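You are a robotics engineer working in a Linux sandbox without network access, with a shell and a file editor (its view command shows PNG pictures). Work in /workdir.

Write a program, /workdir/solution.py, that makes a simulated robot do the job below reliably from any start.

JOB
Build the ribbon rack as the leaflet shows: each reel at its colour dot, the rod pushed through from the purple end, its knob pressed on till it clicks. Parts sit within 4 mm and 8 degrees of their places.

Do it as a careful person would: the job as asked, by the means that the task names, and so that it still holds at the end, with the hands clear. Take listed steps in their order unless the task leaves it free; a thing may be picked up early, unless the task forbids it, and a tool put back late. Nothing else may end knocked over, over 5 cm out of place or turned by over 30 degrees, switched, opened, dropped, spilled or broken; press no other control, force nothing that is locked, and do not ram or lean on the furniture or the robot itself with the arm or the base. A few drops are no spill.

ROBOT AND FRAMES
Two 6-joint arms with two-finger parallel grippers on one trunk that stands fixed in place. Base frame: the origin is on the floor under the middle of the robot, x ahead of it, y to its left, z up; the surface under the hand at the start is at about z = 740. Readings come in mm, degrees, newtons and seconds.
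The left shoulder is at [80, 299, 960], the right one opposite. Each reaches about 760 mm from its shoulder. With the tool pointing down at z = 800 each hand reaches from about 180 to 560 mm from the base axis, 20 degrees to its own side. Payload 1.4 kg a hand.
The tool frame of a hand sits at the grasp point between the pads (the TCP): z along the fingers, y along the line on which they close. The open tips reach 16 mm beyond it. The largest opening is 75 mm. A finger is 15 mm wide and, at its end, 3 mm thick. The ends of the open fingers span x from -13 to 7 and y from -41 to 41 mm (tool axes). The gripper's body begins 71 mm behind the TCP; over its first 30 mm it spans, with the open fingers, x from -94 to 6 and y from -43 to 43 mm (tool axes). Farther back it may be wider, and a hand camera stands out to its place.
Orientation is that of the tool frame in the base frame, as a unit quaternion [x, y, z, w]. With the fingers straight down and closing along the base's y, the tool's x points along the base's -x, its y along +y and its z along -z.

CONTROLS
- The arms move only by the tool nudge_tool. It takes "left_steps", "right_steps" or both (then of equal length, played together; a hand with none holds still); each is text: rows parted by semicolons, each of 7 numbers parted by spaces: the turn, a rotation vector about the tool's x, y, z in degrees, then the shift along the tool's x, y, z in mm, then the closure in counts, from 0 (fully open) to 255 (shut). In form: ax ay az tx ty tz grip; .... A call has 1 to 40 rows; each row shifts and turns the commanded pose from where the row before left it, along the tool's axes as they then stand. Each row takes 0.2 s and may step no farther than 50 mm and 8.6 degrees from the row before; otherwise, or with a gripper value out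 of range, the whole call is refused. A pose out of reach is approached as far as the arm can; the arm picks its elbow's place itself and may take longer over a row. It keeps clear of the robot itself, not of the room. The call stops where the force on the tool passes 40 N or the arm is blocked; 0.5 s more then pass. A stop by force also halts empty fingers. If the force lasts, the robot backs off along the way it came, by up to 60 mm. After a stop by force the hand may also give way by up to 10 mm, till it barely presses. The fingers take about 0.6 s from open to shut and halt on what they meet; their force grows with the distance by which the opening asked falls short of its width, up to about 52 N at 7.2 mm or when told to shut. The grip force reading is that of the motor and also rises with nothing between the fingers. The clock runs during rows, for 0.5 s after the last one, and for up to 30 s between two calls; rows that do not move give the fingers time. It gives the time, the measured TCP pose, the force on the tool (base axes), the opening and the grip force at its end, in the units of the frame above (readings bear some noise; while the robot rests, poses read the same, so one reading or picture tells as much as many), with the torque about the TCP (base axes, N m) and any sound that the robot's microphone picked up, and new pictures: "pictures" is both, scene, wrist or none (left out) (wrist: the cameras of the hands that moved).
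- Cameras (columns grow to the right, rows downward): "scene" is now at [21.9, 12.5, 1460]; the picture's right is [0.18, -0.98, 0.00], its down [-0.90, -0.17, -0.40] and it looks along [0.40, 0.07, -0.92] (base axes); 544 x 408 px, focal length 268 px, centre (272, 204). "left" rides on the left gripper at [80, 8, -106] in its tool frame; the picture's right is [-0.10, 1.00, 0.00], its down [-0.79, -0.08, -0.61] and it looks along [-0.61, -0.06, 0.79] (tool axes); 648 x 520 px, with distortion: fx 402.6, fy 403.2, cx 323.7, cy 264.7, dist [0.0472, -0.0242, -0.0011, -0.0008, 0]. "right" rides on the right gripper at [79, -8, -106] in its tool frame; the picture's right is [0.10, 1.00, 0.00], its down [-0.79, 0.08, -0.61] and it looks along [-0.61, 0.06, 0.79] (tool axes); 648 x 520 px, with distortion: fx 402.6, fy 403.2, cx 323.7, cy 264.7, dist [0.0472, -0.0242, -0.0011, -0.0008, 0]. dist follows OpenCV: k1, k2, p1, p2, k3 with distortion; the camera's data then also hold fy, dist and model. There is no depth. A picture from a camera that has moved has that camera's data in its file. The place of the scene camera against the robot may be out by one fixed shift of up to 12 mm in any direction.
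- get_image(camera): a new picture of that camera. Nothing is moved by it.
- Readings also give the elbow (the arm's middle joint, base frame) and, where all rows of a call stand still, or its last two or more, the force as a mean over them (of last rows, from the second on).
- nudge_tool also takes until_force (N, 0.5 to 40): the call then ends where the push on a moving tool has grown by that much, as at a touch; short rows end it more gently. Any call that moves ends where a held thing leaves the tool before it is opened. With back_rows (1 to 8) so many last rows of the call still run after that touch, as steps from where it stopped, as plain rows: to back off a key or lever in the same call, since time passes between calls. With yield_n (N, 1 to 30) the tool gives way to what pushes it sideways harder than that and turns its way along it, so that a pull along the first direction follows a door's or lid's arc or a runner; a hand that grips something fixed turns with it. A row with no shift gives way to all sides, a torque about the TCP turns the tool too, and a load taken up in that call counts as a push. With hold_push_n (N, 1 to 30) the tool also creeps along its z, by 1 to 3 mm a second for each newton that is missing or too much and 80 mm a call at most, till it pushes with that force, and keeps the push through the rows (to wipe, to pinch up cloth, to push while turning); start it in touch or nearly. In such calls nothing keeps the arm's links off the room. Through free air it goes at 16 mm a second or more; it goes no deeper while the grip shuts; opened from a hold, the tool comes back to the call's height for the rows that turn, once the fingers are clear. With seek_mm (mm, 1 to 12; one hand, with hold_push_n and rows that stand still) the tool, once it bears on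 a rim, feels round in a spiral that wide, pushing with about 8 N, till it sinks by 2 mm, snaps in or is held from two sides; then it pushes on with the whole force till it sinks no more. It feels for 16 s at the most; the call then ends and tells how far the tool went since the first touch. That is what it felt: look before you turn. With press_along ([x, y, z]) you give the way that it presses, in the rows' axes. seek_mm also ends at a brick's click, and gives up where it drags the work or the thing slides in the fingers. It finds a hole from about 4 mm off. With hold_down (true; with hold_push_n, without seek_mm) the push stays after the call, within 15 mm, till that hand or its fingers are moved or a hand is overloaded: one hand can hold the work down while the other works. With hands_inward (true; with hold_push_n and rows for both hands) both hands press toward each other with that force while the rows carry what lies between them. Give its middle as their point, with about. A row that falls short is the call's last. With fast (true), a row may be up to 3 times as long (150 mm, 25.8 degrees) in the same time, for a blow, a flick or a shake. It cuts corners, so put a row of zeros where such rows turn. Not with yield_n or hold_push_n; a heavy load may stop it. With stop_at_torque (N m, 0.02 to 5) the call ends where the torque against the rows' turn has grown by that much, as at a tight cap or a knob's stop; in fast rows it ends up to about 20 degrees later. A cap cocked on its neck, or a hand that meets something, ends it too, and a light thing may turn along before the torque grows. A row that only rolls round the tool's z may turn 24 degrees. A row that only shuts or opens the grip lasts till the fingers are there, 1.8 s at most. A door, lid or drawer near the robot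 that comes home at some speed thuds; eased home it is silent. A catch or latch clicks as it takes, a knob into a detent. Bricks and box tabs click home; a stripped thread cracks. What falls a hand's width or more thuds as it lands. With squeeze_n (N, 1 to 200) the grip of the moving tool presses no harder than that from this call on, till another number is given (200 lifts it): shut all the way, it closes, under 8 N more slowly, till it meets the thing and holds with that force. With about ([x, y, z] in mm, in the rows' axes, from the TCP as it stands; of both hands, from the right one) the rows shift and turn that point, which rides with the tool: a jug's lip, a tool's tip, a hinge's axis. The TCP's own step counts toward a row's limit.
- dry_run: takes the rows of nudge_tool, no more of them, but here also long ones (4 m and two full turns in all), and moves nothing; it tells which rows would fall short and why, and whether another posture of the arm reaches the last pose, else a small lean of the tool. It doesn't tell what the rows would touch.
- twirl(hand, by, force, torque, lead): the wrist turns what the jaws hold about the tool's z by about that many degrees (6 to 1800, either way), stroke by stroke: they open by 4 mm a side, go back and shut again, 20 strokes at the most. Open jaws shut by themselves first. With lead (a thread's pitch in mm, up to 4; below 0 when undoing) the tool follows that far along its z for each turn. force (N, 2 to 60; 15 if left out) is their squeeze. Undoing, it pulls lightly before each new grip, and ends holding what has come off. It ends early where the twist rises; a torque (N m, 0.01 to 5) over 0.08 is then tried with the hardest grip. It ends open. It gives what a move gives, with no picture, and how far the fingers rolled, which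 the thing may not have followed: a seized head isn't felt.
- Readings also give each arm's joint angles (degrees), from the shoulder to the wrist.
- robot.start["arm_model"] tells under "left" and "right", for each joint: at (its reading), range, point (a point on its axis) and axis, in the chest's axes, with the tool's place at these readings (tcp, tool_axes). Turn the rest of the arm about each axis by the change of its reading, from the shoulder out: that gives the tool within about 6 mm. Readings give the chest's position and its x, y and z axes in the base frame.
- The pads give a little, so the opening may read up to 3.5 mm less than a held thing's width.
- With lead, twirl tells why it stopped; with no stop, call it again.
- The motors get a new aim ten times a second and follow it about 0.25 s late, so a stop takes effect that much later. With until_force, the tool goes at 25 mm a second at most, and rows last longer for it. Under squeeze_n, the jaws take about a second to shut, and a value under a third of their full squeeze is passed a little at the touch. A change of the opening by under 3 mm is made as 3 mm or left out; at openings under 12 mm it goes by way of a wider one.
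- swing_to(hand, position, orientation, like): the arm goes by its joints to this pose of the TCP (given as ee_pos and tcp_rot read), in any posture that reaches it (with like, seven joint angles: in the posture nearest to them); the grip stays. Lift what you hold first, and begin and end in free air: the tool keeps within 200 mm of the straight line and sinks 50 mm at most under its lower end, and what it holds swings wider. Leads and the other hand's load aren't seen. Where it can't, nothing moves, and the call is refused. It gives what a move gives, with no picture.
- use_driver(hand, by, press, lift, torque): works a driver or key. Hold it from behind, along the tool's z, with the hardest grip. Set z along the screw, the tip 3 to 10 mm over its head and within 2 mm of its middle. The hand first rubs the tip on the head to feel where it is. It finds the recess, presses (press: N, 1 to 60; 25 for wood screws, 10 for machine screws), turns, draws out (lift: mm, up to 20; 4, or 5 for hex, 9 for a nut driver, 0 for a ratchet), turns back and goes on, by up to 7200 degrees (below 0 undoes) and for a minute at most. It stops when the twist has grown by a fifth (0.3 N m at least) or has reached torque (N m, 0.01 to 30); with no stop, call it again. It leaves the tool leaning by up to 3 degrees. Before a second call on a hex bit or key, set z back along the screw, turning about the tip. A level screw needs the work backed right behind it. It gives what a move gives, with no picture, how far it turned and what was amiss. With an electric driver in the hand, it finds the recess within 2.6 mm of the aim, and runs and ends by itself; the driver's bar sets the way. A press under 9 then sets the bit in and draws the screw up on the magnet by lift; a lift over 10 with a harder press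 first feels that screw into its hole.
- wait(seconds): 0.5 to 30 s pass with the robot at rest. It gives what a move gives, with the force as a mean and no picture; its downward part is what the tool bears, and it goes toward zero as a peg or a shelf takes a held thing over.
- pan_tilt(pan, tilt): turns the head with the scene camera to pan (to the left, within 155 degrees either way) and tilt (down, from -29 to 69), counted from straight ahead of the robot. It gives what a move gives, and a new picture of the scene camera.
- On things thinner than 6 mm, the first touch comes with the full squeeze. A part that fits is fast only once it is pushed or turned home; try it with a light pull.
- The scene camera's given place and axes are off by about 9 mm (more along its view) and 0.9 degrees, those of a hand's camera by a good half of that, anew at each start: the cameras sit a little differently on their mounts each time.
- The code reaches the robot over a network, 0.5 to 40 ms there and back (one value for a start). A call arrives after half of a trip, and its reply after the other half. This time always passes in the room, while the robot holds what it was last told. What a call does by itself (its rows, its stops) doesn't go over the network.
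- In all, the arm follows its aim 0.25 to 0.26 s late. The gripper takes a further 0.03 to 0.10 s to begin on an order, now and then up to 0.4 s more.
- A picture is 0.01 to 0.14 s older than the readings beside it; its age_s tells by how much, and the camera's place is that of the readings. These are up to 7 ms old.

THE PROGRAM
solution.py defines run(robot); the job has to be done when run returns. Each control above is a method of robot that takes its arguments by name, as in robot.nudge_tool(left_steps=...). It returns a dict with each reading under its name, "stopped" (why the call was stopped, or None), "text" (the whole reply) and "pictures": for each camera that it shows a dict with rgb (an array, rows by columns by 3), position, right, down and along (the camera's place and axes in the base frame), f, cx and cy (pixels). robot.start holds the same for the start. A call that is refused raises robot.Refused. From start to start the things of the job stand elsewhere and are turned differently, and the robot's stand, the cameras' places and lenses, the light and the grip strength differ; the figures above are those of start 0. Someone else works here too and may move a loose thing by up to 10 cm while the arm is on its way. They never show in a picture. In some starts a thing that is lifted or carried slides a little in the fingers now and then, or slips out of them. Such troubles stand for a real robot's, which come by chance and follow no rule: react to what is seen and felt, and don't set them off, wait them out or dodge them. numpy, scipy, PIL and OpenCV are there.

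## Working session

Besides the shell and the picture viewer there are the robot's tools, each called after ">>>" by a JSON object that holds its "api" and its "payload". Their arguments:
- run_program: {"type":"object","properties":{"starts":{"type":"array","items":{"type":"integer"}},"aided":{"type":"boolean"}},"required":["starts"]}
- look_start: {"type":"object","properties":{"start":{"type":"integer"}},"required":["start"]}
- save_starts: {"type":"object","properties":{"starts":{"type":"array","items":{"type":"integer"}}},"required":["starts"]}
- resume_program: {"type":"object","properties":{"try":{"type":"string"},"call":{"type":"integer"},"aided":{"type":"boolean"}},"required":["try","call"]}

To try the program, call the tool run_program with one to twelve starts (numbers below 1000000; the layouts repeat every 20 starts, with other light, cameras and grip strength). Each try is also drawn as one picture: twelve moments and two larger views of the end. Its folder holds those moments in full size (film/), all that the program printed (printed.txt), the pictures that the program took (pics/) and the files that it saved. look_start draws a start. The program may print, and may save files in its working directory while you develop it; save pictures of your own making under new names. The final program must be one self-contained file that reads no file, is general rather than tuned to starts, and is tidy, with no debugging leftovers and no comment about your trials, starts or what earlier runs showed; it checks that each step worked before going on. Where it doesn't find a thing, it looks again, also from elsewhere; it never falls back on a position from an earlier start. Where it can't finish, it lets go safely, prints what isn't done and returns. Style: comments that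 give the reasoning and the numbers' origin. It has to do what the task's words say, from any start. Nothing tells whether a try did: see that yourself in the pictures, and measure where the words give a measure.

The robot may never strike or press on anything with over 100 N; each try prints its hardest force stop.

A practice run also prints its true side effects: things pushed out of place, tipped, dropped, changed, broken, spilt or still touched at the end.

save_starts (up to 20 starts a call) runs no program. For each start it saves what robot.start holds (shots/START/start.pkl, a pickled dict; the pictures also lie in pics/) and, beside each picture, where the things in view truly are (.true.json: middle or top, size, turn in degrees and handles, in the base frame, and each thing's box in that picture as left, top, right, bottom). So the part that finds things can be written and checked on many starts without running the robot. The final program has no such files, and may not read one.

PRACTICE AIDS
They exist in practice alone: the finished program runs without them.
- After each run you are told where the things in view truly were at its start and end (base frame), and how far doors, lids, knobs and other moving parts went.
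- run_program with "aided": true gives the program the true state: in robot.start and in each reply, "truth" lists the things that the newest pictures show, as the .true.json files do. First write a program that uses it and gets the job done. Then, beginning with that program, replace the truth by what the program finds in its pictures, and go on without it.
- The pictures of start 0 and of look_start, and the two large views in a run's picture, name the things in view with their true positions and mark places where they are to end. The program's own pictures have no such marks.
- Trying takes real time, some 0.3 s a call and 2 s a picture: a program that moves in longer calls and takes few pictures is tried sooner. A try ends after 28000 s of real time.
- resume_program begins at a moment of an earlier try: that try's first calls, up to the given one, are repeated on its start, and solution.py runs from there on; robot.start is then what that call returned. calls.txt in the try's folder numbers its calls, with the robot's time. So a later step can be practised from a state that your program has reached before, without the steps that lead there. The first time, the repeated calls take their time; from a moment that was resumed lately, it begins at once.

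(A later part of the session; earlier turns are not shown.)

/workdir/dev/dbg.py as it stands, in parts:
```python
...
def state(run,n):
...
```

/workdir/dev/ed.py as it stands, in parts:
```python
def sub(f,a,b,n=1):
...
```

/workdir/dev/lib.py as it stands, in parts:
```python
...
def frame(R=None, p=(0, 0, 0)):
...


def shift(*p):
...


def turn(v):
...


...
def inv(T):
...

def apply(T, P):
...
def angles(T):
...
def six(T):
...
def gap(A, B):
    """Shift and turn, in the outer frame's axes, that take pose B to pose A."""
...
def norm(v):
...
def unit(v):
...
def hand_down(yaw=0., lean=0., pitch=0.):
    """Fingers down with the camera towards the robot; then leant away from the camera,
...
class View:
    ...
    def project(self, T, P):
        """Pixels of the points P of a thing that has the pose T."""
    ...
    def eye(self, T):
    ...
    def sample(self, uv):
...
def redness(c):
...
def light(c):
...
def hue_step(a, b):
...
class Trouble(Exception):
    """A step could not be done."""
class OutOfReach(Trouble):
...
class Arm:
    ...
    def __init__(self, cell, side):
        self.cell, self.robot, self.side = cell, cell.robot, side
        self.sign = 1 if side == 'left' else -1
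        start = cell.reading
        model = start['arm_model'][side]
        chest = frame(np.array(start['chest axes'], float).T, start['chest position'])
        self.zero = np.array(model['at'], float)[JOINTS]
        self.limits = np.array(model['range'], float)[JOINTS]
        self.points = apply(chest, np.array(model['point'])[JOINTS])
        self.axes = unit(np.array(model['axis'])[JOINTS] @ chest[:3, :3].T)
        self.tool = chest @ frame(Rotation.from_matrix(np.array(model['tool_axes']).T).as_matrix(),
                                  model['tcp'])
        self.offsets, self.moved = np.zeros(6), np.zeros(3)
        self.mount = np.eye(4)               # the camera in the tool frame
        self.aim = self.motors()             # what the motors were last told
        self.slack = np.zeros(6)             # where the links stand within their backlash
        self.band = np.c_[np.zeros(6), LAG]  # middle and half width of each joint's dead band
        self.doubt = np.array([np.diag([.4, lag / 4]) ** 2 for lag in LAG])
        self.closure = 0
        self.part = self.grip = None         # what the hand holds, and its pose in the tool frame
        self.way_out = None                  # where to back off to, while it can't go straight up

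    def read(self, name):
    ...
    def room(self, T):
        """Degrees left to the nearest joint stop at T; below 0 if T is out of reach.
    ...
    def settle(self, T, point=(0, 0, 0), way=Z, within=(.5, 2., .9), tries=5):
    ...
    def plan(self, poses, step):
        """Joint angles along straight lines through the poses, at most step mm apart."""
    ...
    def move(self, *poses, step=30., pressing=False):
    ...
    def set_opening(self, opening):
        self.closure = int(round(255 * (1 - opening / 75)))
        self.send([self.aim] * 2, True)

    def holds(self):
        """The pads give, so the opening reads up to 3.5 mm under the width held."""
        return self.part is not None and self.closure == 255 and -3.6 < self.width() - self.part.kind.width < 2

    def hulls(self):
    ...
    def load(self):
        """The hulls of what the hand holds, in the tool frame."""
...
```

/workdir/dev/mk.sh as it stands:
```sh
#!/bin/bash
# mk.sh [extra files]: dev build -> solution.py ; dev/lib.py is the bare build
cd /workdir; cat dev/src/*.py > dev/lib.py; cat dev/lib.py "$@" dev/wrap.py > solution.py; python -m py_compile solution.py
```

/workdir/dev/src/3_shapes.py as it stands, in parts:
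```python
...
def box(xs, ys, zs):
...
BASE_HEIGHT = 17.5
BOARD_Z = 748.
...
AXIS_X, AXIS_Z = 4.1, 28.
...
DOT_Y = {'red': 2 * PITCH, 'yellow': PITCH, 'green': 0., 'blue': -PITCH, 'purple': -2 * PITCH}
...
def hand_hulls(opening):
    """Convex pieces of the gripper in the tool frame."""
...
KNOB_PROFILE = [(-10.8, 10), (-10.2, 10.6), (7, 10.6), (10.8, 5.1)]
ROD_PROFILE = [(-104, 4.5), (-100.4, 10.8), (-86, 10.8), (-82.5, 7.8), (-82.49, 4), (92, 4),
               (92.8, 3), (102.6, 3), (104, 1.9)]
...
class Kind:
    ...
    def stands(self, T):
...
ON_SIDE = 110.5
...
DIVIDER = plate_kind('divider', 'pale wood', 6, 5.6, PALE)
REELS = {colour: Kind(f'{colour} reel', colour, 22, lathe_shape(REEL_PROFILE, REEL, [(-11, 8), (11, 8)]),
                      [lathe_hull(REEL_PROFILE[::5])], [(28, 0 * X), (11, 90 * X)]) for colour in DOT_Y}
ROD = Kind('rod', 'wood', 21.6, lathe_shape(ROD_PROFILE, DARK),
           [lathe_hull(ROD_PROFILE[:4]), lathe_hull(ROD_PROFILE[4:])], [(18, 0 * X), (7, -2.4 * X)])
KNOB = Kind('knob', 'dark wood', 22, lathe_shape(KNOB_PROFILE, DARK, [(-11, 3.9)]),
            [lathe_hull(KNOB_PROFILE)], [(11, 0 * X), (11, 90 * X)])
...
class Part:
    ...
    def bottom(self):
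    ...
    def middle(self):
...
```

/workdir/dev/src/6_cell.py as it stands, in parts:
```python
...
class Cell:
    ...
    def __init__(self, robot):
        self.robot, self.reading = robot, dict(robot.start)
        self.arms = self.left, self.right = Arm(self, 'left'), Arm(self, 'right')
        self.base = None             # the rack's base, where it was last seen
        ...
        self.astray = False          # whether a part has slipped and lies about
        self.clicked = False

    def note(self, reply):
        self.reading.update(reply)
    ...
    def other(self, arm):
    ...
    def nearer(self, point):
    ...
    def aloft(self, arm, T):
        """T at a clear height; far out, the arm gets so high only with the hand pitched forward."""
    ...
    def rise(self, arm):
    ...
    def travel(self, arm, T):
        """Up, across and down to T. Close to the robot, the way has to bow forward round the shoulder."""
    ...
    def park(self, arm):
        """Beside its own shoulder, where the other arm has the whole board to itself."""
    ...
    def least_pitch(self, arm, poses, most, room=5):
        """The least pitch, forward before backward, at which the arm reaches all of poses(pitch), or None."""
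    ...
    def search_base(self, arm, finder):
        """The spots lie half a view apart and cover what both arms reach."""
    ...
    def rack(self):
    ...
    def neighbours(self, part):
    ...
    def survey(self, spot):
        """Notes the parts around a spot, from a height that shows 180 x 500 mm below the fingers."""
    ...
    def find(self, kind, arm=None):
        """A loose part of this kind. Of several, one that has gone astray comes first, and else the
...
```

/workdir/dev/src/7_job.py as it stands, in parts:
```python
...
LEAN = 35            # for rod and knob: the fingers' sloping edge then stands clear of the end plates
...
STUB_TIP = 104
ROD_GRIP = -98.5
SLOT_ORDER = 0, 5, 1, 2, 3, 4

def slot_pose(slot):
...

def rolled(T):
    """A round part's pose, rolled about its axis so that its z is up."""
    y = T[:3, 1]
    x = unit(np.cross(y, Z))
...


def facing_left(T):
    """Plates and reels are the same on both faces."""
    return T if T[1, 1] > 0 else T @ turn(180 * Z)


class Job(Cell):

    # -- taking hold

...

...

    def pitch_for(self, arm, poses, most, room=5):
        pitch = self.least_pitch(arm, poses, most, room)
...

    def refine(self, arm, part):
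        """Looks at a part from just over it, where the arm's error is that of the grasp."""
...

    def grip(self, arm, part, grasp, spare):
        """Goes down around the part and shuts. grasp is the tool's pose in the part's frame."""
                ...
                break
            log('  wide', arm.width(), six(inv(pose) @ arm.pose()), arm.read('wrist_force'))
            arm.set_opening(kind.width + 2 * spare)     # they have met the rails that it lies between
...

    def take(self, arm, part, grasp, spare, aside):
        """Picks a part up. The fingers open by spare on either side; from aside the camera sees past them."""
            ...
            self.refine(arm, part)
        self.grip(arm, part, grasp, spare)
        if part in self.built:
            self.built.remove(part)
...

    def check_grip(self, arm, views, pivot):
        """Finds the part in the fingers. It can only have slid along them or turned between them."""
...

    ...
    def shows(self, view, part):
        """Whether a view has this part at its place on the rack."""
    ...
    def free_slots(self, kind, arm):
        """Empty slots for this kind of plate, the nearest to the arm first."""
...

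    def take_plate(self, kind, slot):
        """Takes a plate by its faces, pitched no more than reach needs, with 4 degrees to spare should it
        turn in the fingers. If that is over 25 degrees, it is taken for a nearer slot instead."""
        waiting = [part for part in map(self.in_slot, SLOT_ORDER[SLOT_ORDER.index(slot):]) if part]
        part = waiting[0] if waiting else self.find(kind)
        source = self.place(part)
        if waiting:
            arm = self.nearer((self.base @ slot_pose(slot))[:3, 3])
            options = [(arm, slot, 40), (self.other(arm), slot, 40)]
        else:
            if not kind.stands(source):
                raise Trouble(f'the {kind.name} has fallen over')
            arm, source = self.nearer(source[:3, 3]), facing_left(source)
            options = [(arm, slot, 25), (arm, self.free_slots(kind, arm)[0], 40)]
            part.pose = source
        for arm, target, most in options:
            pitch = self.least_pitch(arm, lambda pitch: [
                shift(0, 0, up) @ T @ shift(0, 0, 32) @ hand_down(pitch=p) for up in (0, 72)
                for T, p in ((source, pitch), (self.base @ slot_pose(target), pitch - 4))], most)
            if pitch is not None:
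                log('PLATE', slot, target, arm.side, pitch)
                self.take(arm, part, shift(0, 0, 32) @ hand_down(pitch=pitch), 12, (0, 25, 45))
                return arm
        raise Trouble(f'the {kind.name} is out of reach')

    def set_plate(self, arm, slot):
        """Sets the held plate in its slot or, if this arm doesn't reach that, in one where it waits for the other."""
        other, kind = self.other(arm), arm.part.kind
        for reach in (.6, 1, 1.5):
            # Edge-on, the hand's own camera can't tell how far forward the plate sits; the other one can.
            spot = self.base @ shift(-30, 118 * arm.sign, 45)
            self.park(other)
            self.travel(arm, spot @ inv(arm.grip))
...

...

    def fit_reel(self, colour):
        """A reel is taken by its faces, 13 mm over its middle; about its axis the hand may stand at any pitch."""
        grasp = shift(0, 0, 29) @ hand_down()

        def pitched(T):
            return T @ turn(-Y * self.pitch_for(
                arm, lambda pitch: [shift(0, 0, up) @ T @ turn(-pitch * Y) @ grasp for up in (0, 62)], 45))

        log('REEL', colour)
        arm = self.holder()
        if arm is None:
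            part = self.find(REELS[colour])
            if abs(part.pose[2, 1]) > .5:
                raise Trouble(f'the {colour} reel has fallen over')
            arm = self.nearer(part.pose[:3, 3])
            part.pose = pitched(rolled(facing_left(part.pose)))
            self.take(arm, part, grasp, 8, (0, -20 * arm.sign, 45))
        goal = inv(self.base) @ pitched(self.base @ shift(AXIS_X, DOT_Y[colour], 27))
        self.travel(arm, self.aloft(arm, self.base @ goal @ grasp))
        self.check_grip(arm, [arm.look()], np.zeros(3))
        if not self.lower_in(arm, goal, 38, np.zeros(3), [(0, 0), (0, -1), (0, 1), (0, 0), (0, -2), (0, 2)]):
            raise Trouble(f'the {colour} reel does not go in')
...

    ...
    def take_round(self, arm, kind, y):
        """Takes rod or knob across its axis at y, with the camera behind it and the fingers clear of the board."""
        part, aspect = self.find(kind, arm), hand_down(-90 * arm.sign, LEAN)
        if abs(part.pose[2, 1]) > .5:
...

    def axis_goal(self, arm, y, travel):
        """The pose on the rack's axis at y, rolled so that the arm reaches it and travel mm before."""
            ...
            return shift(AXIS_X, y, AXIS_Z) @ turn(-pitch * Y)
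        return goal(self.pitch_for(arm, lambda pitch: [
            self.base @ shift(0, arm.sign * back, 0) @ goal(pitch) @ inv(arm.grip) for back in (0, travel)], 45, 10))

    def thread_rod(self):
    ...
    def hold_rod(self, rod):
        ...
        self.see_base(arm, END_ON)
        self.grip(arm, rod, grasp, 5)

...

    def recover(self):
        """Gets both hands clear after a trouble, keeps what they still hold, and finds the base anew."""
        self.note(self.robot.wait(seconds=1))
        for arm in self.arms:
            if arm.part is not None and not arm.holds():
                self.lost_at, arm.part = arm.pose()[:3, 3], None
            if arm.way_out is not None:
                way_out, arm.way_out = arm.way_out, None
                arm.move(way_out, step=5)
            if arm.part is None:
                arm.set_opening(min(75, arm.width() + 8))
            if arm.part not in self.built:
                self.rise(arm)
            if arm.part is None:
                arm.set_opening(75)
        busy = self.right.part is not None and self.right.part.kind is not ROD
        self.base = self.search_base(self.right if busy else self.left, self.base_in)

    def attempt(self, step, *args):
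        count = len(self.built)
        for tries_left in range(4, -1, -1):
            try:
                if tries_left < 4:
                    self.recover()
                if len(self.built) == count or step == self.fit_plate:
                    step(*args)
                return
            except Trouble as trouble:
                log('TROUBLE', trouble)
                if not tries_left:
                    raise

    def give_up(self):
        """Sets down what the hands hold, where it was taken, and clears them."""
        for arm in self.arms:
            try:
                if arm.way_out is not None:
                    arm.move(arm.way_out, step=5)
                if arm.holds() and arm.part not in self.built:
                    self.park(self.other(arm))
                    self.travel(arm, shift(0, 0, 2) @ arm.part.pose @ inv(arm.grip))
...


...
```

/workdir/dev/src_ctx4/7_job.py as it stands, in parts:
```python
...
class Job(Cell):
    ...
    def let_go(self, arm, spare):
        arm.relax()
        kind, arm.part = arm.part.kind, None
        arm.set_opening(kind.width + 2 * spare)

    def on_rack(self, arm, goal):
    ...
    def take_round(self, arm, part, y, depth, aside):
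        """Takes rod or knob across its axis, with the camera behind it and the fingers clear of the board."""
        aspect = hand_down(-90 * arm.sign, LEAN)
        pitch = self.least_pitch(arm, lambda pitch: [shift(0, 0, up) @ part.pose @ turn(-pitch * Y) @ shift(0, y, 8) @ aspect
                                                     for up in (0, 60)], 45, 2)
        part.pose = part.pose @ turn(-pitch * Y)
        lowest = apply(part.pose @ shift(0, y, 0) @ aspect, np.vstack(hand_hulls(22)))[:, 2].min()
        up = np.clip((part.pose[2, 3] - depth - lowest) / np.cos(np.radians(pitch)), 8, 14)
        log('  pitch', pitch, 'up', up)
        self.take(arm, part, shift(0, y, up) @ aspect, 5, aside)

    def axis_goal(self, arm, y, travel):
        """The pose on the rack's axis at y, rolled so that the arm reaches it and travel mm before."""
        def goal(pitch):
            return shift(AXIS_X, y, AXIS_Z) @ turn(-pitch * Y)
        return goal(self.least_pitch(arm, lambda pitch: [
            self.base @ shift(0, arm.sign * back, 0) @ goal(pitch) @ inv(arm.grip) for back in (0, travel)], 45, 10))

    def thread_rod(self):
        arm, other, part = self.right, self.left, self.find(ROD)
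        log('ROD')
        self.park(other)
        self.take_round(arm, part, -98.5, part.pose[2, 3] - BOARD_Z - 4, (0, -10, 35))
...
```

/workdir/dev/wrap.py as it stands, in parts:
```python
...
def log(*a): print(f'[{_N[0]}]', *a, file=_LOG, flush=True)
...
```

View /workdir/pics/a.png

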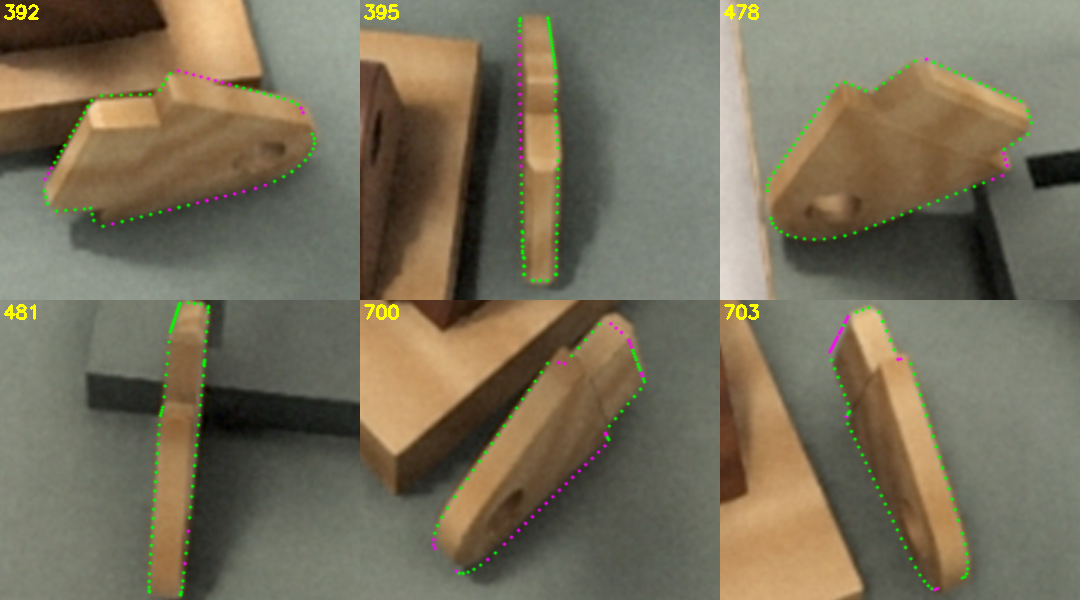

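```bash
cd /workdir; cat > dev/src/6b_hands.py <<'E'
# ---------------------------------------------------------------- taking hold

def rolled(T):
    """A round part's pose, rolled about its axis so that its z is up."""
    y = T[:3, 1]
    x = unit(np.cross(y, Z) + 1e-6 * X)
    return frame(np.array([x, np.cross(np.cross(x, y), x), np.cross(x, y)]).T, T[:3, 3])


def filled(hulls):
    """The corners of convex bodies, and points on the lines between them."""
    pairs = [(hull[::1 + len(hull) // 12], s) for hull in hulls for s in (.2, .5)]
    return np.vstack(hulls + [(s * P[:, None] + (1 - s) * P).reshape(-1, 3) for P, s in pairs])


class Chart:
    """Heights over the board, on a 2 mm grid seen from above."""

    def __init__(self, hulls):
        self.heights = np.zeros((400, 500), np.float32)
        for hull in sorted(hulls, key=lambda hull: hull[:, 2].max()):
            corners = np.c_[self.cells(hull)[::-1]].astype(np.int32)
            cv2.fillConvexPoly(self.heights, cv2.convexHull(corners), float(hull[:, 2].max() - BOARD_Z))

    @staticmethod
    def cells(P):
        return np.round(P[:, 0] / 2).astype(int).clip(0, 399), np.round(P[:, 1] / 2 + 250).astype(int).clip(0, 499)

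    @staticmethod
    def points():
        x, y = np.mgrid[0:800:2, -500:500:2]
        return np.stack([x, y, np.full(x.shape, BOARD_Z)], -1)

    def clearance(self, P):
        return (P[:, 2] - BOARD_Z - self.heights[self.cells(P)]).min()


def plain_mat(views, base):
    """The cells of a chart that these views show as bare mat. The holders have the mat's colour,
    and give themselves away by their edges."""
    points = Chart.points()
    near = norm(points - base[:3, 3]) < 180
    seen, marked = np.zeros((2, *near.shape), bool)
    for view in views:
        uv = view.project(np.eye(4), points)
        shown = view.shows(uv) & (view.pose[2, 3] - BOARD_Z > .5 * norm(points - view.pose[:3, 3]))
        colour = cv2.GaussianBlur(view.sample(uv), (0, 0), .8)
        greenish = shown & near & (redness(colour) < .05)
        if greenish.any():
            step = cv2.morphologyEx(light(colour), cv2.MORPH_GRADIENT, np.ones((3, 3), np.uint8))
            mat = np.median(colour[greenish], 0)
            inner = cv2.erode(shown.astype(np.uint8), np.ones((7, 7), np.uint8)) > 0
            marked |= inner & ((step > .1) | (hue_step(colour, mat) > .08))
            seen |= inner
    return seen & ~marked


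def pinches(part):
    """The ways to hold a part, as its pose, the width held and the tool's pose in its frame.
    The middle of the pads lies 9 mm beyond the TCP."""
    kind, pad = part.kind, shift(0, 0, -9)
    if kind.round:
        poses = [rolled(part.pose) @ turn(roll * Y) for roll in range(0, 360, 15)]
        faces = [(z, 0) for z in (8, 20) if kind in REELS.values()]
        edges = [(8, -25 * Y), (kind.width, ROD_GRIP * Y)] if kind is ROD else [(np.ptp(kind.hulls[0][:, 0]), 0 * Y)]
    else:
        poses = [part.pose]
        faces = [(z, spin) for z in (12, 24) for spin in range(0, 360, 5)]
        edges = [(46, 0 * Z), (34, 20 * Z)]      # across the shoulders, and across the sloping sides
    grasps = [(kind.width, shift(z * Z) @ turn(spin * Y) @ hand_down(yaw) @ pad) for z, spin in faces for yaw in (0, 180)]
    grasps += [(width, shift(at) @ turn(lean * X) @ hand_down(yaw) @ pad)
               for width, at in edges for lean in range(-150, 151, 5) for yaw in (90, -90)]
    return [(pose, width, grasp) for pose in poses for width, grasp in grasps]


def set_downs(kind):
    """The attitudes in which a part may be let go, with their costs. Most are a little off the one
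    that it is taken from, and it rocks into that: a plate from up to 32 degrees, a reel from 22 and
    the knob from 45. The costly ones are halfway stops, from which a second turn gets it there."""
    yaws = range(-180, 180, 15)
    if kind is ROD:
        tilts, yaws = [(0, -2.4 * X)], (0, 15, -15)
    elif kind is KNOB:
        tilts, yaws = [(abs(a) / 4, a * X) for a in (0, 15, -15, 28, -28)] + [(50, 90 * X), (50, -90 * X)], (0, 30, -30)
    elif kind.round:
        tilts = [(abs(a) / 2, a * X) for a in (0, 8, -8)] + [(50, 90 * X), (50, -90 * X)]
    else:
        tilts = [(abs(a) / 3, a * Y) for a in range(-24, 25, 6)]
    out = [(cost + 4 * abs(np.sin(np.radians(yaw))), turn(yaw * Z) @ turn(tilt)) for cost, tilt in tilts for yaw in yaws]
    if not kind.round:      # with its top to one side, where the wrist leans best
        out += [(50, turn(yaw * Z) @ turn(ON_SIDE * s * Y)) for yaw in (90, -90) for s in (1, -1)]
        out += [(55, turn(yaw * Z) @ turn(90 * s * X)) for yaw in (0, 180) for s in (1, -1)]
    return out


def on_mat(kind, attitude, spot):
    part = Part(kind, frame(attitude[:3, :3]))
    return shift(*(spot - part.middle())[:2], BOARD_Z - part.bottom()) @ part.pose


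class Hands(Cell):
    """Picks parts up, and first sets right those that have fallen."""

    def place(self, part):
        return self.base @ part.pose if part in self.built else part.pose

    def holder(self):
        return next((arm for arm in self.arms if arm.part is not None), None)

REFINE_GRIP_TAKE
    def hand_points(self, arm, opening):
        """Points of the fingers' ends, and of all that lies behind them: camera and wrist, too."""
        hulls = hand_hulls(opening)
        camera = apply(arm.mount, box((-22, 22), (-22, 22), (-25, 3)))
        return filled(hulls[0:4:2]), filled(hulls[1:4:2] + [hulls[4], camera, box((0, -90), (-45, 45), (-100, -220))])

    def gets_at(self, arm, part, grasp, spare):
        """Whether the hand has room for this grasp beside the rack."""
        points = np.vstack(self.hand_points(arm, part.kind.width + 2 * spare))
        return Chart(self.rack()).clearance(apply(part.pose @ grasp, points)) > 0

    def open_mat(self, arm, part):
        """A chart of all that stands about the part, and a few spots of bare mat where this arm works well."""
        views = [self.survey(apply(self.base, [x, y * arm.sign, -BASE_HEIGHT])) for y in (0, 240) for x in (-70, 90)]
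        plain = plain_mat([view for view in views if view], self.base)
        chart, points = Chart(self.rack() + self.neighbours(part)), Chart.points()
        apart = norm(points - part.middle())
        # What isn't bare mat is at least a holder, 16 mm high; beyond the mat stands the leaflet.
        chart.heights = np.maximum(chart.heights, 18 * (~plain & (apart > 55)))
        chart.heights[points[..., 0] > points[plain.sum(1) > 40, 0, 0].max(initial=self.base[0, 3] + 100) + 25] = 300
        bare = 2 * cv2.distanceTransform((plain & (chart.heights == 0)).astype(np.uint8), cv2.DIST_L2, 3)
        # An arm leans its hand most freely some 380 mm from its shoulder.
        merit = np.minimum(bare, 50) - .1 * abs(norm((points - arm.points[0])[..., :2]) - 380) - .02 * apart
        merit[bare < 28] = -np.inf
        spots = []
        while len(spots) < 6 and merit.max() > -np.inf:
            spots.append(points.reshape(-1, 3)[merit.argmax()])
            merit[norm(points - spots[-1]) < 60] = -np.inf
        log('  spots', [spot[:2] - self.base[:2, 3].round() for spot in spots])
        return chart, spots

    def picks(self, arm, part, chart):
        """The grasps that the hand has room for: merit, the part's pose, width, grasp and spare."""
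        hands, floor = {}, max(BOARD_Z, part.bottom() - 3) + .5
        for pose, width, grasp in pinches(part):
            T = pose @ grasp
            if T[2, 2] > -.5 or abs(T[2, 1]) > .75:
                continue
            for spare in 8, 3:
                if (width, spare) not in hands:
                    hands[width, spare] = self.hand_points(arm, width + 2 * spare)
                tips, rest = hands[width, spare]
                raised = shift(0, 0, max(0, floor - apply(T, tips)[:, 2].min())) @ T
                clear = chart.clearance(apply(raised, rest))
                if (raised[2, 3] < T[2, 3] + 10 and clear > 1 and chart.clearance(apply(raised, tips)) > 0
                        and all(norm(gap(raised, failed)) > 20 for failed in self.failed) and arm.room(raised) > 3):
                    yield min(clear, 10) + spare / 2 - 10 * abs(T[2, 1]) - 8 * T[2, 2], pose, width, inv(pose) @ raised, spare
                    break

    def plan_turn(self, arm, part, chart, spots, plan):
        """The best grasp to take the part by and the pose to let it go in, such that plan can then take it."""
        kind, points = part.kind, filled(part.kind.hulls)
        goals = [(cost + n, on_mat(kind, T, spot)) for cost, T in set_downs(kind) for n, spot in enumerate(spots)]
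        goals = [(cost, goal) for cost, goal in goals if chart.clearance(apply(goal, points)) > -1]
        options = []
        for merit, pose, width, grasp, spare in self.picks(arm, part, chart):
            hand = np.vstack(self.hand_points(arm, width + 8))
            for cost, goal in goals:
                T = goal @ grasp
                if T[2, 2] < -.5 and (clear := chart.clearance(apply(T, hand))) > 0:
                    options.append((merit + min(clear, 8) - 8 * T[2, 2] - cost, cost, (pose, width, grasp, spare, goal)))
        for merit, cost, option in sorted(options, key=lambda option: -option[0])[:3000]:
            *_, grasp, _, goal = option
            if all(arm.room(T) > 3 for T in (goal @ grasp, self.raised(arm, goal @ grasp))):
                rest = rolled(goal) if kind.round else frame(np.array([np.cross(goal[:3, 1], Z), goal[:3, 1], Z]).T, goal[:3, 3])
                if cost >= 50 or plan(Part(kind, rest)):
                    log('  turn', arm.side, round(merit, 1), round(cost, 1), option[1], option[3], six(inv(self.base) @ goal), (option[0] @ grasp)[:3, 2], (goal @ grasp)[:3, 2])
                    return option
        return None

    def swing(self, arm, T):
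        """Travels by way of the upright hand, so that the wrist never turns the long way round."""
        self.travel(arm, self.aloft(arm, shift((arm.pose() + T)[:3, 3] / 2 * [1, 1, 0]) @ hand_down()))
        self.travel(arm, T)

    def set_down(self, arm, goal, above):
        """Lowers the held part on to the mat from above mm over its goal, till it is felt to stand."""
        T, part = goal @ inv(arm.grip), arm.part
        self.swing(arm, shift(0, 0, above + 8) @ T)
        arm.settle(shift(0, 0, above) @ T, within=(3, 2, 1.2))
        free = arm.read('wrist_force')[2]
        for height in range(above - 3, -8, -3):
            arm.move(shift(0, 0, height) @ T, pressing=True)
            log('  down', height, gap(arm.pose(), T), arm.read('wrist_force'))
            if arm.read('wrist_force')[2] > max(free, 0) + 2:
                break
        self.let_go(arm, 4)
        arm.move(shift(0, 0, 45) @ arm.pose(), step=8)
        arm.set_opening(75)
        self.swing(arm, self.aloft(arm, shift(goal[:3, 3]) @ hand_down()))
        part.pose, self.lost_at, self.astray = goal, goal[:3, 3], True
        self.loose.append(part)

    def set_right(self, part, plan, first=None):
        """Takes a part that lies amiss in whatever way it can be had, and sets it down on bare mat."""
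        first = first or self.nearer(part.middle())
        for arm in first, self.other(first):
            option = self.plan_turn(arm, part, *self.open_mat(arm, part), plan)
            if option:
                part.pose, width, grasp, spare, goal = option
                self.park(self.other(arm))
                arm.set_opening(width + 2 * spare)
                self.failed.append(part.pose @ grasp)       # unless it gets past the grip
                self.swing(arm, shift(0, 0, 35) @ part.pose @ grasp)
                self.grip(arm, part, grasp, spare, width)
                self.failed.pop()
                arm.move(shift(0, 0, 20) @ arm.pose(), step=5)
                return self.set_down(arm, goal, 5)
        raise Trouble(f'the {part.kind.name} lies where no hand gets at it')

    def lay_down(self, arm):
        """Sets the held part on bare mat the way up that it was taken, to be looked at anew."""
        chart, spots = self.open_mat(arm, arm.part)
        for goal in (on_mat(arm.part.kind, arm.part.pose, spot) for spot in spots):
            T = goal @ inv(arm.grip)
            points = np.vstack([*self.hand_points(arm, arm.width() + 8), filled(arm.load())])
            if arm.room(T) > 3 and chart.clearance(apply(T, points)) > -2:
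                self.park(self.other(arm))
                return self.set_down(arm, goal, 17)

    def fetch(self, kind, plan, arm=None):
        """Takes a part as plan has it: arm, the part's pose, grasp, spare and aside, or None if it can't."""
        for _ in range(4):
            part = self.find(kind, arm)
            how = plan(part)
            if how and (self.troubles < 2 or self.shifted):
                part.pose = how[1]
                self.take(how[0], part, *how[2:])
                self.astray = False
                return how[0]
            self.set_right(part, plan, arm)
            self.shifted = True
        raise Trouble(f'the {kind.name} can not be set right')


E
python - <<'E'
import sys; sys.path.insert(0,'dev')
from ed import sub
s=open('dev/src/7_job.py').read()
a=s.index("    def refine(self, arm, part):"); b=s.index("    def check_grip(")
body=s[a:b]
s=s[:a]+s[b:]
a=s.index("    # -- taking hold"); b=s.index("    def pitch_for(")
s=s[:a]+s[b:]
a=s.index("def rolled(T):"); b=s.index("def facing_left")
s=s[:a]+s[b:]
s=s.replace("class Job(Cell):","class Job(Hands):").replace("ROD_GRIP = -98.5\n","")
open('dev/src/7_job.py','w').write(s)
h=open('dev/src/6b_hands.py').read().replace("REFINE_GRIP_TAKE\n",body)
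open('dev/src/6b_hands.py','w').write(h)
sub(3,"ROD_PROFILE = [","ROD_GRIP = -98.5\nROD_PROFILE = [")
E
cat dev/ed.py; ls dev/src; echo dev/src/*.py
```

```text
def sub(f,a,b,n=1):
    f='/workdir/dev/src/'+{'1':'1_geo.py','2':'2_vision.py','3':'3_shapes.py','4':'4_arm.py','5':'5_find.py','6':'6_cell.py','7':'7_job.py'}.get(str(f),str(f))
    s=open(f).read(); assert a in s,(f,a); open(f,'w').write(s.replace(a,b,n))
1_geo.py
2_vision.py
3_shapes.py
4_arm.py
5_find.py
6_cell.py
6b_hands.py
7_job.py
dev/src/1_geo.py dev/src/2_vision.py dev/src/3_shapes.py dev/src/4_arm.py dev/src/5_find.py dev/src/6_cell.py dev/src/6b_hands.py dev/src/7_job.py
```

```bash
cd /workdir; sed -i "s/'7':'7_job.py'}/'7':'7_job.py','h':'6b_hands.py'}/" dev/ed.py; python - <<'E'
import sys; sys.path.insert(0,'dev')
from ed import sub
s=open('dev/src/6b_hands.py').read()
a=s.index("    def grip(self, arm, part, grasp, spare):"); b=s.index("    def take(self")
s=s[:a]+'''    def grip(self, arm, part, grasp, spare, width):
        """Goes down around the part and shuts. grasp is the tool's pose in the part's frame."""
        kind, pose = part.kind, self.place(part)
        T = pose @ grasp
        over = shift(24 * unit(Z - T[:3, 1] * T[2, 1])) @ T
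        arm.move(over, step=15)
        arm.settle(over, within=(1.5, 3, 1.5), tries=2)
        arm.move(T, step=8)
        for _ in range(4):
            arm.settle(T, within=(1.2, 1.2, 1.5), tries=10)
            if abs(gap(T, arm.pose())[2]) > 2.5:
                log('  short', gap(T, arm.pose()), arm.read('wrist_force'))
                raise Trouble(f'the fingers do not get down around the {kind.name}')
            arm.set_opening(0)
            if arm.width() < width + 2:
                break
            log('  wide', arm.width(), six(inv(pose) @ arm.pose()), arm.read('wrist_force'))
            arm.set_opening(width + 2 * spare)     # they have met the rails that it lies between
            T = shift(0, 0, 1.5) @ T
        # Shut, the fingers have the part midway between them and square to them.
        off, across = six(grasp @ inv(arm.pose()) @ pose), grasp[:3, 1]
        log('  took', kind.name, arm.width(), off)
        if not .8 * width - 1 < arm.width() < width + 2:      # the pads give, so the opening reads low
            raise Trouble(f'the fingers did not get the {kind.name}')
        arm.part, arm.span = part, arm.width()
        arm.grip = inv(grasp) @ shift(off[:3] - across * (off[:3] @ across)) @ turn(across * (off[3:] @ across))

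'''+s[b:]
open('dev/src/6b_hands.py','w').write(s)
sub('h',"        self.grip(arm, part, grasp, spare)\n","        self.grip(arm, part, grasp, spare, part.kind.width)\n")
sub('h',"(34, 20 * Z)]","(40, 20 * Z)]")
sub('h','''            if how and (self.troubles < 2 or self.shifted):
''','''            if how and not self.awkward:
''')
sub('h','''            self.set_right(part, plan, arm)
            self.shifted = True
''','''            self.awkward = False
            self.set_right(part, plan, arm)
''')
sub(4,'''        """The pads give, so the opening reads up to 3.5 mm under the width held."""
        return self.part is not None and self.closure == 255 and -3.6 < self.width() - self.part.kind.width < 2
''','''        return self.part is not None and self.closure == 255 and abs(self.width() - self.span) < 2 + self.span / 10
''')
sub(4,"        self.way_out = None ","        self.span = 0                        # the opening at which it was taken\n        self.way_out = None ")
sub(6,'''        kind, arm.part = arm.part.kind, None
        arm.set_opening(kind.width + 2 * spare)
''','''        arm.part = None
        arm.set_opening(min(75, arm.span + 2 * spare + .6))
''')
sub(4,"self.closure = int(round(255 * (1 - opening / 75)))","self.closure = int(round(255 * max(0, 1 - opening / 75)))")
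sub(6,"min(75, arm.span + 2 * spare + .6)","arm.span + 2 * spare + .6")
sub(6,"        self.clicked = False\n\n","        self.awkward = False         # whether the part at hand is to be moved to bare mat first\n        self.failed = []             # tool poses at which a fallen part was not to be had\n        self.clicked = False\n\n")
s=open('dev/src/7_job.py').read()
a=s.index("    def take_plate("); b=s.index("    def set_plate(")
s=s[:a]+'''    def take_plate(self, kind, slot):
        """Takes a plate by its faces, pitched no more than reach needs, with 4 degrees to spare should it
        turn in the fingers. If that is over 25 degrees, it is taken for a nearer slot instead."""
        def grasp(pitch):
            return shift(0, 0, 32) @ hand_down(pitch=pitch)

        def first_of(source, options):
            for arm, target, most in options:
                pitch = self.least_pitch(arm, lambda pitch: [
                    shift(0, 0, up) @ T for up in (0, 72)
                    for T in (source @ grasp(pitch), self.base @ slot_pose(target) @ grasp(pitch - 4))], most)
                if pitch is not None:
                    return arm, source, grasp(pitch), 12, (0, 25, 45)
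            return None

        def plan(part):
            arm = self.nearer(part.middle())
            options = [(arm, slot, 25), (arm, self.free_slots(kind, arm)[0], 40)]
            return kind.stands(part.pose) and self.with_room(kind, (first_of(T, options) for T in both_ways(part.pose)))

        log('PLATE', slot)
        waiting = [part for part in map(self.in_slot, SLOT_ORDER[SLOT_ORDER.index(slot):]) if part]
        if not waiting:
            return self.fetch(kind, plan)
        arm = self.nearer((self.base @ slot_pose(slot))[:3, 3])
        how = first_of(self.place(waiting[0]), [(arm, slot, 40), (self.other(arm), slot, 40)])
        if how is None:
            raise OutOfReach(arm)
        self.take(how[0], waiting[0], *how[2:])
        return how[0]

'''+s[b:]
a=s.index("    def fit_reel("); b=s.index("        self.travel(arm, self.aloft(arm, self.base @ goal @ grasp))")
s=s[:a]+'''    def fit_reel(self, colour):
        """A reel is taken by its faces, 13 mm over its middle; about its axis the hand may stand at any pitch."""
        kind, grasp = REELS[colour], shift(0, 0, 29) @ hand_down()

        def pitched(arm, T):
            pitch = self.least_pitch(
                arm, lambda pitch: [shift(0, 0, up) @ T @ turn(-pitch * Y) @ grasp for up in (0, 62)], 45)
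            return None if pitch is None else T @ turn(-pitch * Y)

        def plan(part):
            arm = self.nearer(part.middle())
            poses = (pitched(arm, rolled(T)) for T in both_ways(part.pose) if abs(T[2, 1]) < .3)
            return self.with_room(kind, ((arm, T, grasp, 8, (0, -20 * arm.sign, 45)) for T in poses if T is not None))

        log('REEL', colour)
        arm = self.holder() or self.fetch(kind, plan)
        goal = pitched(arm, self.base @ shift(AXIS_X, DOT_Y[colour], 27))
        if goal is None:
            raise OutOfReach(arm)
        goal = inv(self.base) @ goal
'''+s[b:]
a=s.index("        part, aspect = self.find(kind, arm)"); b=s.index("    def axis_goal(")
s=s[:a]+'''        aspect = hand_down(-90 * arm.sign, LEAN)

        def plan(part):
            if part.pose[1, 1] < .5 or abs(part.pose[2, 1]) > .25:
                return None
            level = rolled(part.pose)
            pitch = self.least_pitch(arm, lambda pitch: [
                shift(0, 0, up) @ level @ turn(-pitch * Y) @ shift(0, y, 8) @ aspect for up in (0, 60)], 45, 2)
            if pitch is None:
                return None
            T = level @ turn(-pitch * Y)
            lowest = apply(T @ shift(0, y, 0) @ aspect, np.vstack(hand_hulls(22)))[:, 2].min()
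            axis = apply(T, y * Y)[2]
            depth = 5.3 if axis < BOARD_Z + 14.5 else 9     # on the board, the tips have to stay over its rails
            up = np.clip((axis - depth - lowest) / np.cos(np.radians(pitch)), 8, 14)
            return self.with_room(kind, [(arm, T, shift(0, y, up) @ aspect, 5, (0, 10 * arm.sign, 35))])

        self.fetch(kind, plan, arm)

'''+s[b:]
a=s.index("    def pitch_for("); b=s.index("    def check_grip(")
s=s[:a]+s[b:]
s=s.replace('''        return goal(self.pitch_for(arm, lambda pitch: [
            self.base @ shift(0, arm.sign * back, 0) @ goal(pitch) @ inv(arm.grip) for back in (0, travel)], 45, 10))
''','''        pitch = self.least_pitch(arm, lambda pitch: [
            self.base @ shift(0, arm.sign * back, 0) @ goal(pitch) @ inv(arm.grip) for back in (0, travel)], 45, 10)
        if pitch is None:
            raise OutOfReach(arm)
        return goal(pitch)
''')
s=s.replace('''def facing_left(T):
    """Plates and reels are the same on both faces."""
    return T if T[1, 1] > 0 else T @ turn(180 * Z)
''','''def both_ways(T):
    """Plates and reels are the same on both faces. The pose that faces left comes first."""
    return sorted([T, T @ turn(180 * Z)], key=lambda T: -T[1, 1])[:1 + (abs(T[1, 1]) < .6)]
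''')
s=s.replace("self.grip(arm, rod, grasp, 5)","self.grip(arm, rod, grasp, 5, ROD.width)")
a=s.index("    def recover(self):"); b=s.index("    def give_up(")
s=s[:a]+'''    def recover(self):
        """Gets both hands clear after a trouble, keeps what they still hold, and finds the base anew."""
        self.note(self.robot.wait(seconds=1))
        for arm in self.arms:
            if arm.part is not None and not arm.holds():
                self.lost_at, self.astray, arm.part = arm.pose()[:3, 3], arm.part not in self.built, None
            if arm.way_out is not None:
                way_out, arm.way_out = arm.way_out, None
                arm.move(way_out, step=5)
            if arm.part is None:
                arm.set_opening(arm.width() + 8)
            if arm.part not in self.built:
                self.rise(arm)
            if arm.part is None:
                arm.set_opening(75)
        busy = self.right.part is not None and self.right.part.kind is not ROD
        self.base = self.search_base(self.right if busy else self.left, self.base_in)
        carrier = next((arm for arm in self.arms if arm.part is not None and arm.part not in self.built), None)
        if carrier and (self.awkward or self.astray):
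            self.awkward = False
            self.lay_down(carrier)
        elif self.astray:
            self.survey(np.r_[self.lost_at[:2], BOARD_Z])

    def attempt(self, step, *args):
        """Tries a step up to eight times. If a part has failed twice, it is moved to bare mat and taken anew."""
        count = len(self.built)
        for troubles in range(8):
            self.awkward = troubles in (2, 5)
            try:
                if troubles:
                    self.recover()
                if len(self.built) == count or step == self.fit_plate:
                    step(*args)
                return
            except Trouble as trouble:
                log('TROUBLE', trouble)
                if troubles == 7:
                    raise

'''+s[b:]
open('dev/src/7_job.py','w').write(s)
s=open('dev/src/6b_hands.py').read()
a=s.index("    def gets_at("); b=s.index("    def open_mat(")
s=s[:a]+'''    def with_room(self, kind, plans):
        """The first of these plans, as fetch takes them, that keeps the hand off the board and the rack."""
        chart = Chart(self.rack())
        for plan in filter(None, plans):
            arm, pose, grasp, spare, _ = plan
            if chart.clearance(apply(pose @ grasp, np.vstack(self.hand_points(arm, kind.width + 2 * spare)))) > 0:
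                return plan
        return None

'''+s[b:]
s=s.replace('''                self.failed.pop()
''','''                self.failed.pop()
                self.astray = True      # in this grasp it is of no use
''')
open('dev/src/6b_hands.py','w').write(s)
E
dev/mk.sh; cat > /tmp/t1.py <<'P'
import time
run='025_start100'; V=load(run)
j=state(run,394)
views=[V[n] for n in V if 370<n<390]; print([v.n for v in views])
pl=plain_mat(views,j.base)
im=(pl*200).astype(np.uint8)[::-1,::-1]
V=load('025_start105'); j=state('025_start105',480); views=[V[n] for n in V if 445<n<476]; print([v.n for v in views])
im2=(plain_mat(views,j.base)*200).astype(np.uint8)[::-1,::-1]
cv2.imwrite('pics/a.png',np.hstack([im,im2]))
P
dev/py < /tmp/t1.py
```

```text
[375, 378, 381, 384, 389]
[447, 452, 455, 458, 461, 466, 469, 472, 475]
```

View /workdir/pics/a.png

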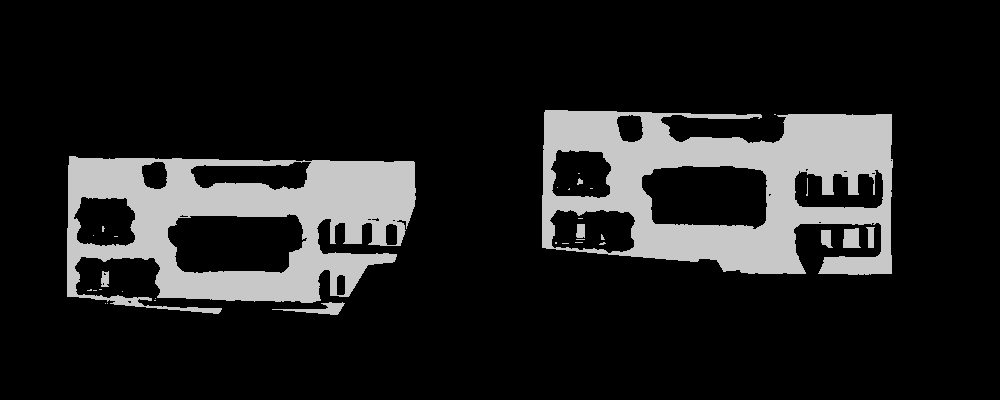

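```bash
cd /workdir; sed -i 's/for y in (0, 240) for x in (-70, 90)\]/for y in (0, 240) for x in (-85, 90)]/' dev/src/6b_hands.py; dev/mk.sh; cat > /tmp/t2.py <<'P'
import time,sys
class Got(Exception): pass
def getplan(j,f,*a):
    def fetch(kind,plan,arm=None): raise Got(plan)
    j.fetch=fetch
    try: f(*a)
    except Got as e: return e.args[0]
for run,n,lo,hi in (('025_start100',394,370,390),('025_start105',480,445,476)):
    V=load(run); j=state(run,n); j.failed=[]
    views=[V[k] for k in V if lo<k<hi]; it=iter(views*1000)
    j.survey=lambda spot: None
    import lib; pm=lib.plain_mat; PL=plain_mat(views,j.base); lib.plain_mat=lambda v,b: PL
    print(run)
    def test(kind,plan,R,at,arm=None):
        part=Part(kind,on_mat(kind,R,apply(j.base,[*at,0]))); t=time.time(); LOG.clear()
        if plan(part): print('  normal'); return
        a=arm or j.nearer(part.middle())
        o=j.plan_turn(a,part,*j.open_mat(a,part),plan)
        print('  ',kind.name,angles(R).round(),f'{time.time()-t:.0f}s',*(LOG[-1][1:] if o else ['NONE']))
    plan=getplan(j,j.take_plate,DIVIDER,4)
    for yaw in 0,180: test(DIVIDER,plan,turn(yaw*Z)@turn(ON_SIDE*Y),(-20,-130))
    for yaw in 0,90,180,-90: test(DIVIDER,plan,turn(yaw*Z)@turn(90*X),(-60,-140))
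    plan=getplan(j,j.fit_reel,'red'); test(REELS['red'],plan,turn(90*X),(-30,140))
    plan=getplan(j,j.take_round,j.left,KNOB,3)
    for R in turn(90*X),turn(-90*X),turn(170*Z): test(KNOB,plan,R,(90,150),j.left)
    plan=getplan(j,j.take_round,j.right,ROD,ROD_GRIP)
    test(ROD,plan,turn(100*Z)@turn(-2.4*X),(20,-135),j.right)
    lib.plain_mat=pm
P
dev/py < /tmp/t2.py 2>&1 | sed 's/  */ /g' | cut -c1-200
```

```text
025_start100
 divider [ 0. 110. 0.] 1s right 15.3 11.0 6 8 [ 85.72 -132.38 3.42 -0.27 23.9 0.72] [-0.58 0. -0.81] [ 0.78 0. -0.63]
 divider [-148. 0. 103.] 1s right 17.7 8.0 6 8 [ 106.48 -190.11 3.56 -0.27 23.9 0.72] [ 0.58 -0. -0.81] [ 0.78 0. -0.63]
 divider [90. 0. 0.] 2s right 29.3 0.0 40 8 [ 107.79 -190.1 -1.33 0.15 -0.17 -179.24] [ 0. 0.64 -0.77] [-0. 0.77 -0.64]
 divider [69. 69. 69.] 1s right -30.5 55 40 8 [ 107.64 -177.12 -12.35 89.89 0.52 0.67] [-0.26 0. -0.97] [ 0. 0.26 -0.97]
 divider [ 0. 127. 127.] 1s right -24.5 55 46 8 [ 107.64 -177.12 -12.35 89.89 0.52 0.67] [-0. 0. -1.] [ 0. -0. -1.]
 divider [ 69. -69. -69.] 1s right -30.4 55 46 8 [ 107.64 -177.12 -12.35 89.89 0.52 0.67] [-0.17 -0. -0.98] [ 0. -0.17 -0.98]
 red reel [90. 0. 0.] 5s left 22.6 5.0 54.0 8 [130.21 230.26 12.18 1.28 11.7 165.37] [ 0.41 -0.41 -0.82] [ 0.19 0.71 -0.68]
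 knob [90. 0. 0.] 9s left -15.5 50.0 21.2 8 [130.29 226.23 -5.28 89.89 0.52 0.67] [ 0. -0.17 -0.98] [ 0. -0.17 -0.98]
 knob [-90. 0. 0.] 10s left -15.5 50.0 21.2 8 [130.29 226.23 -5.28 -90.11 -0.67 0.52] [ 0. -0.17 -0.98] [ 0. -0.17 -0.98]
 knob [ 0. 0. 170.] 2s left 34.3 0.0 21.2 8 [130.29 226.23 -5.48 -0.11 -0.1 0.76] [ 0.03 0.17 -0.98] [-0. -0.17 -0.98]
 rod [ -2. -2. 100.] 3s right 32.7 0.0 8 8 [ 107.8 -190.05 -7.48 -2.51 -0.11 0.76] [-0.13 -0.02 -0.99] [-0. 0.13 -0.99]
025_start105
 divider [ 0. 110. 0.] 2s right -12.0 50 6 8 [ -96.91 -133.1 6.8 -85.05 83.27 59.12] [-0.01 0. -1. ] [-0. -0.01 -1. ]
 divider [-148. 0. 103.] 3s right 23.5 10.0 6 8 [ -95.98 -123.78 3.59 -31.5 7.93 148.29] [ 0.58 -0. -0.81] [-0.67 0.39 -0.63]
 divider [90. 0. 0.] 2s right 23.9 6.0 40 8 [ 77.34 -143.51 -1.3 0.05 0.18 -163.81] [ 0. 0.64 -0.77] [-0.2 0.74 -0.64]
 divider [69. 69. 69.] 1s right -24.5 55 46 8 [ -96.84 -136.11 -12.33 1.34 -126.55 -126.83] [ 0. 0. -1.] [-0. 0. -1.]
 divider [ 0. 127. 127.] 1s right -24.5 55 46 8 [ -96.84 -136.11 -12.33 1.34 -126.55 -126.83] [-0. 0. -1.] [-0. 0. -1.]
 divider [ 69. -69. -69.] 2s right 22.6 6.0 40 8 [ 77.34 -143.51 -1.3 0.05 0.18 -163.81] [ 0.64 0. -0.77] [-0.2 0.74 -0.64]
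 red reel [90. 0. 0.] 5s left 19.9 6.0 54.0 8 [-100.08 -77.22 13.07 2.73 10.38 150.89] [ 0.45 -0.45 -0.77] [ 0.33 0.58 -0.74]
 knob [90. 0. 0.] 8s left -15.5 50.0 21.2 8 [-100.07 -77.18 -4.4 90.12 0.92 0.95] [ 0. 0.17 -0.98] [ 0. 0.17 -0.98]
 knob [-90. 0. 0.] 11s left -15.5 50.0 21.2 8 [-100.07 -77.18 -4.4 -89.87 -0.95 0.92] [ 0. 0.17 -0.98] [ 0. 0.17 -0.98]
 knob [ 0. 0. 170.] 1s left 34.3 0.0 21.2 8 [-100.07 -77.18 -4.6 0.12 -0.02 1.19] [-0.03 -0.17 -0.98] [ 0. 0.17 -0.98]
 rod [ -2. -2. 100.] 3s right 30.7 2.0 8 8 [ 99.22 -233.01 -7.64 -2.27 -0.04 1.19] [-0.13 -0.02 -0.99] [-0. 0.13 -0.99]
```

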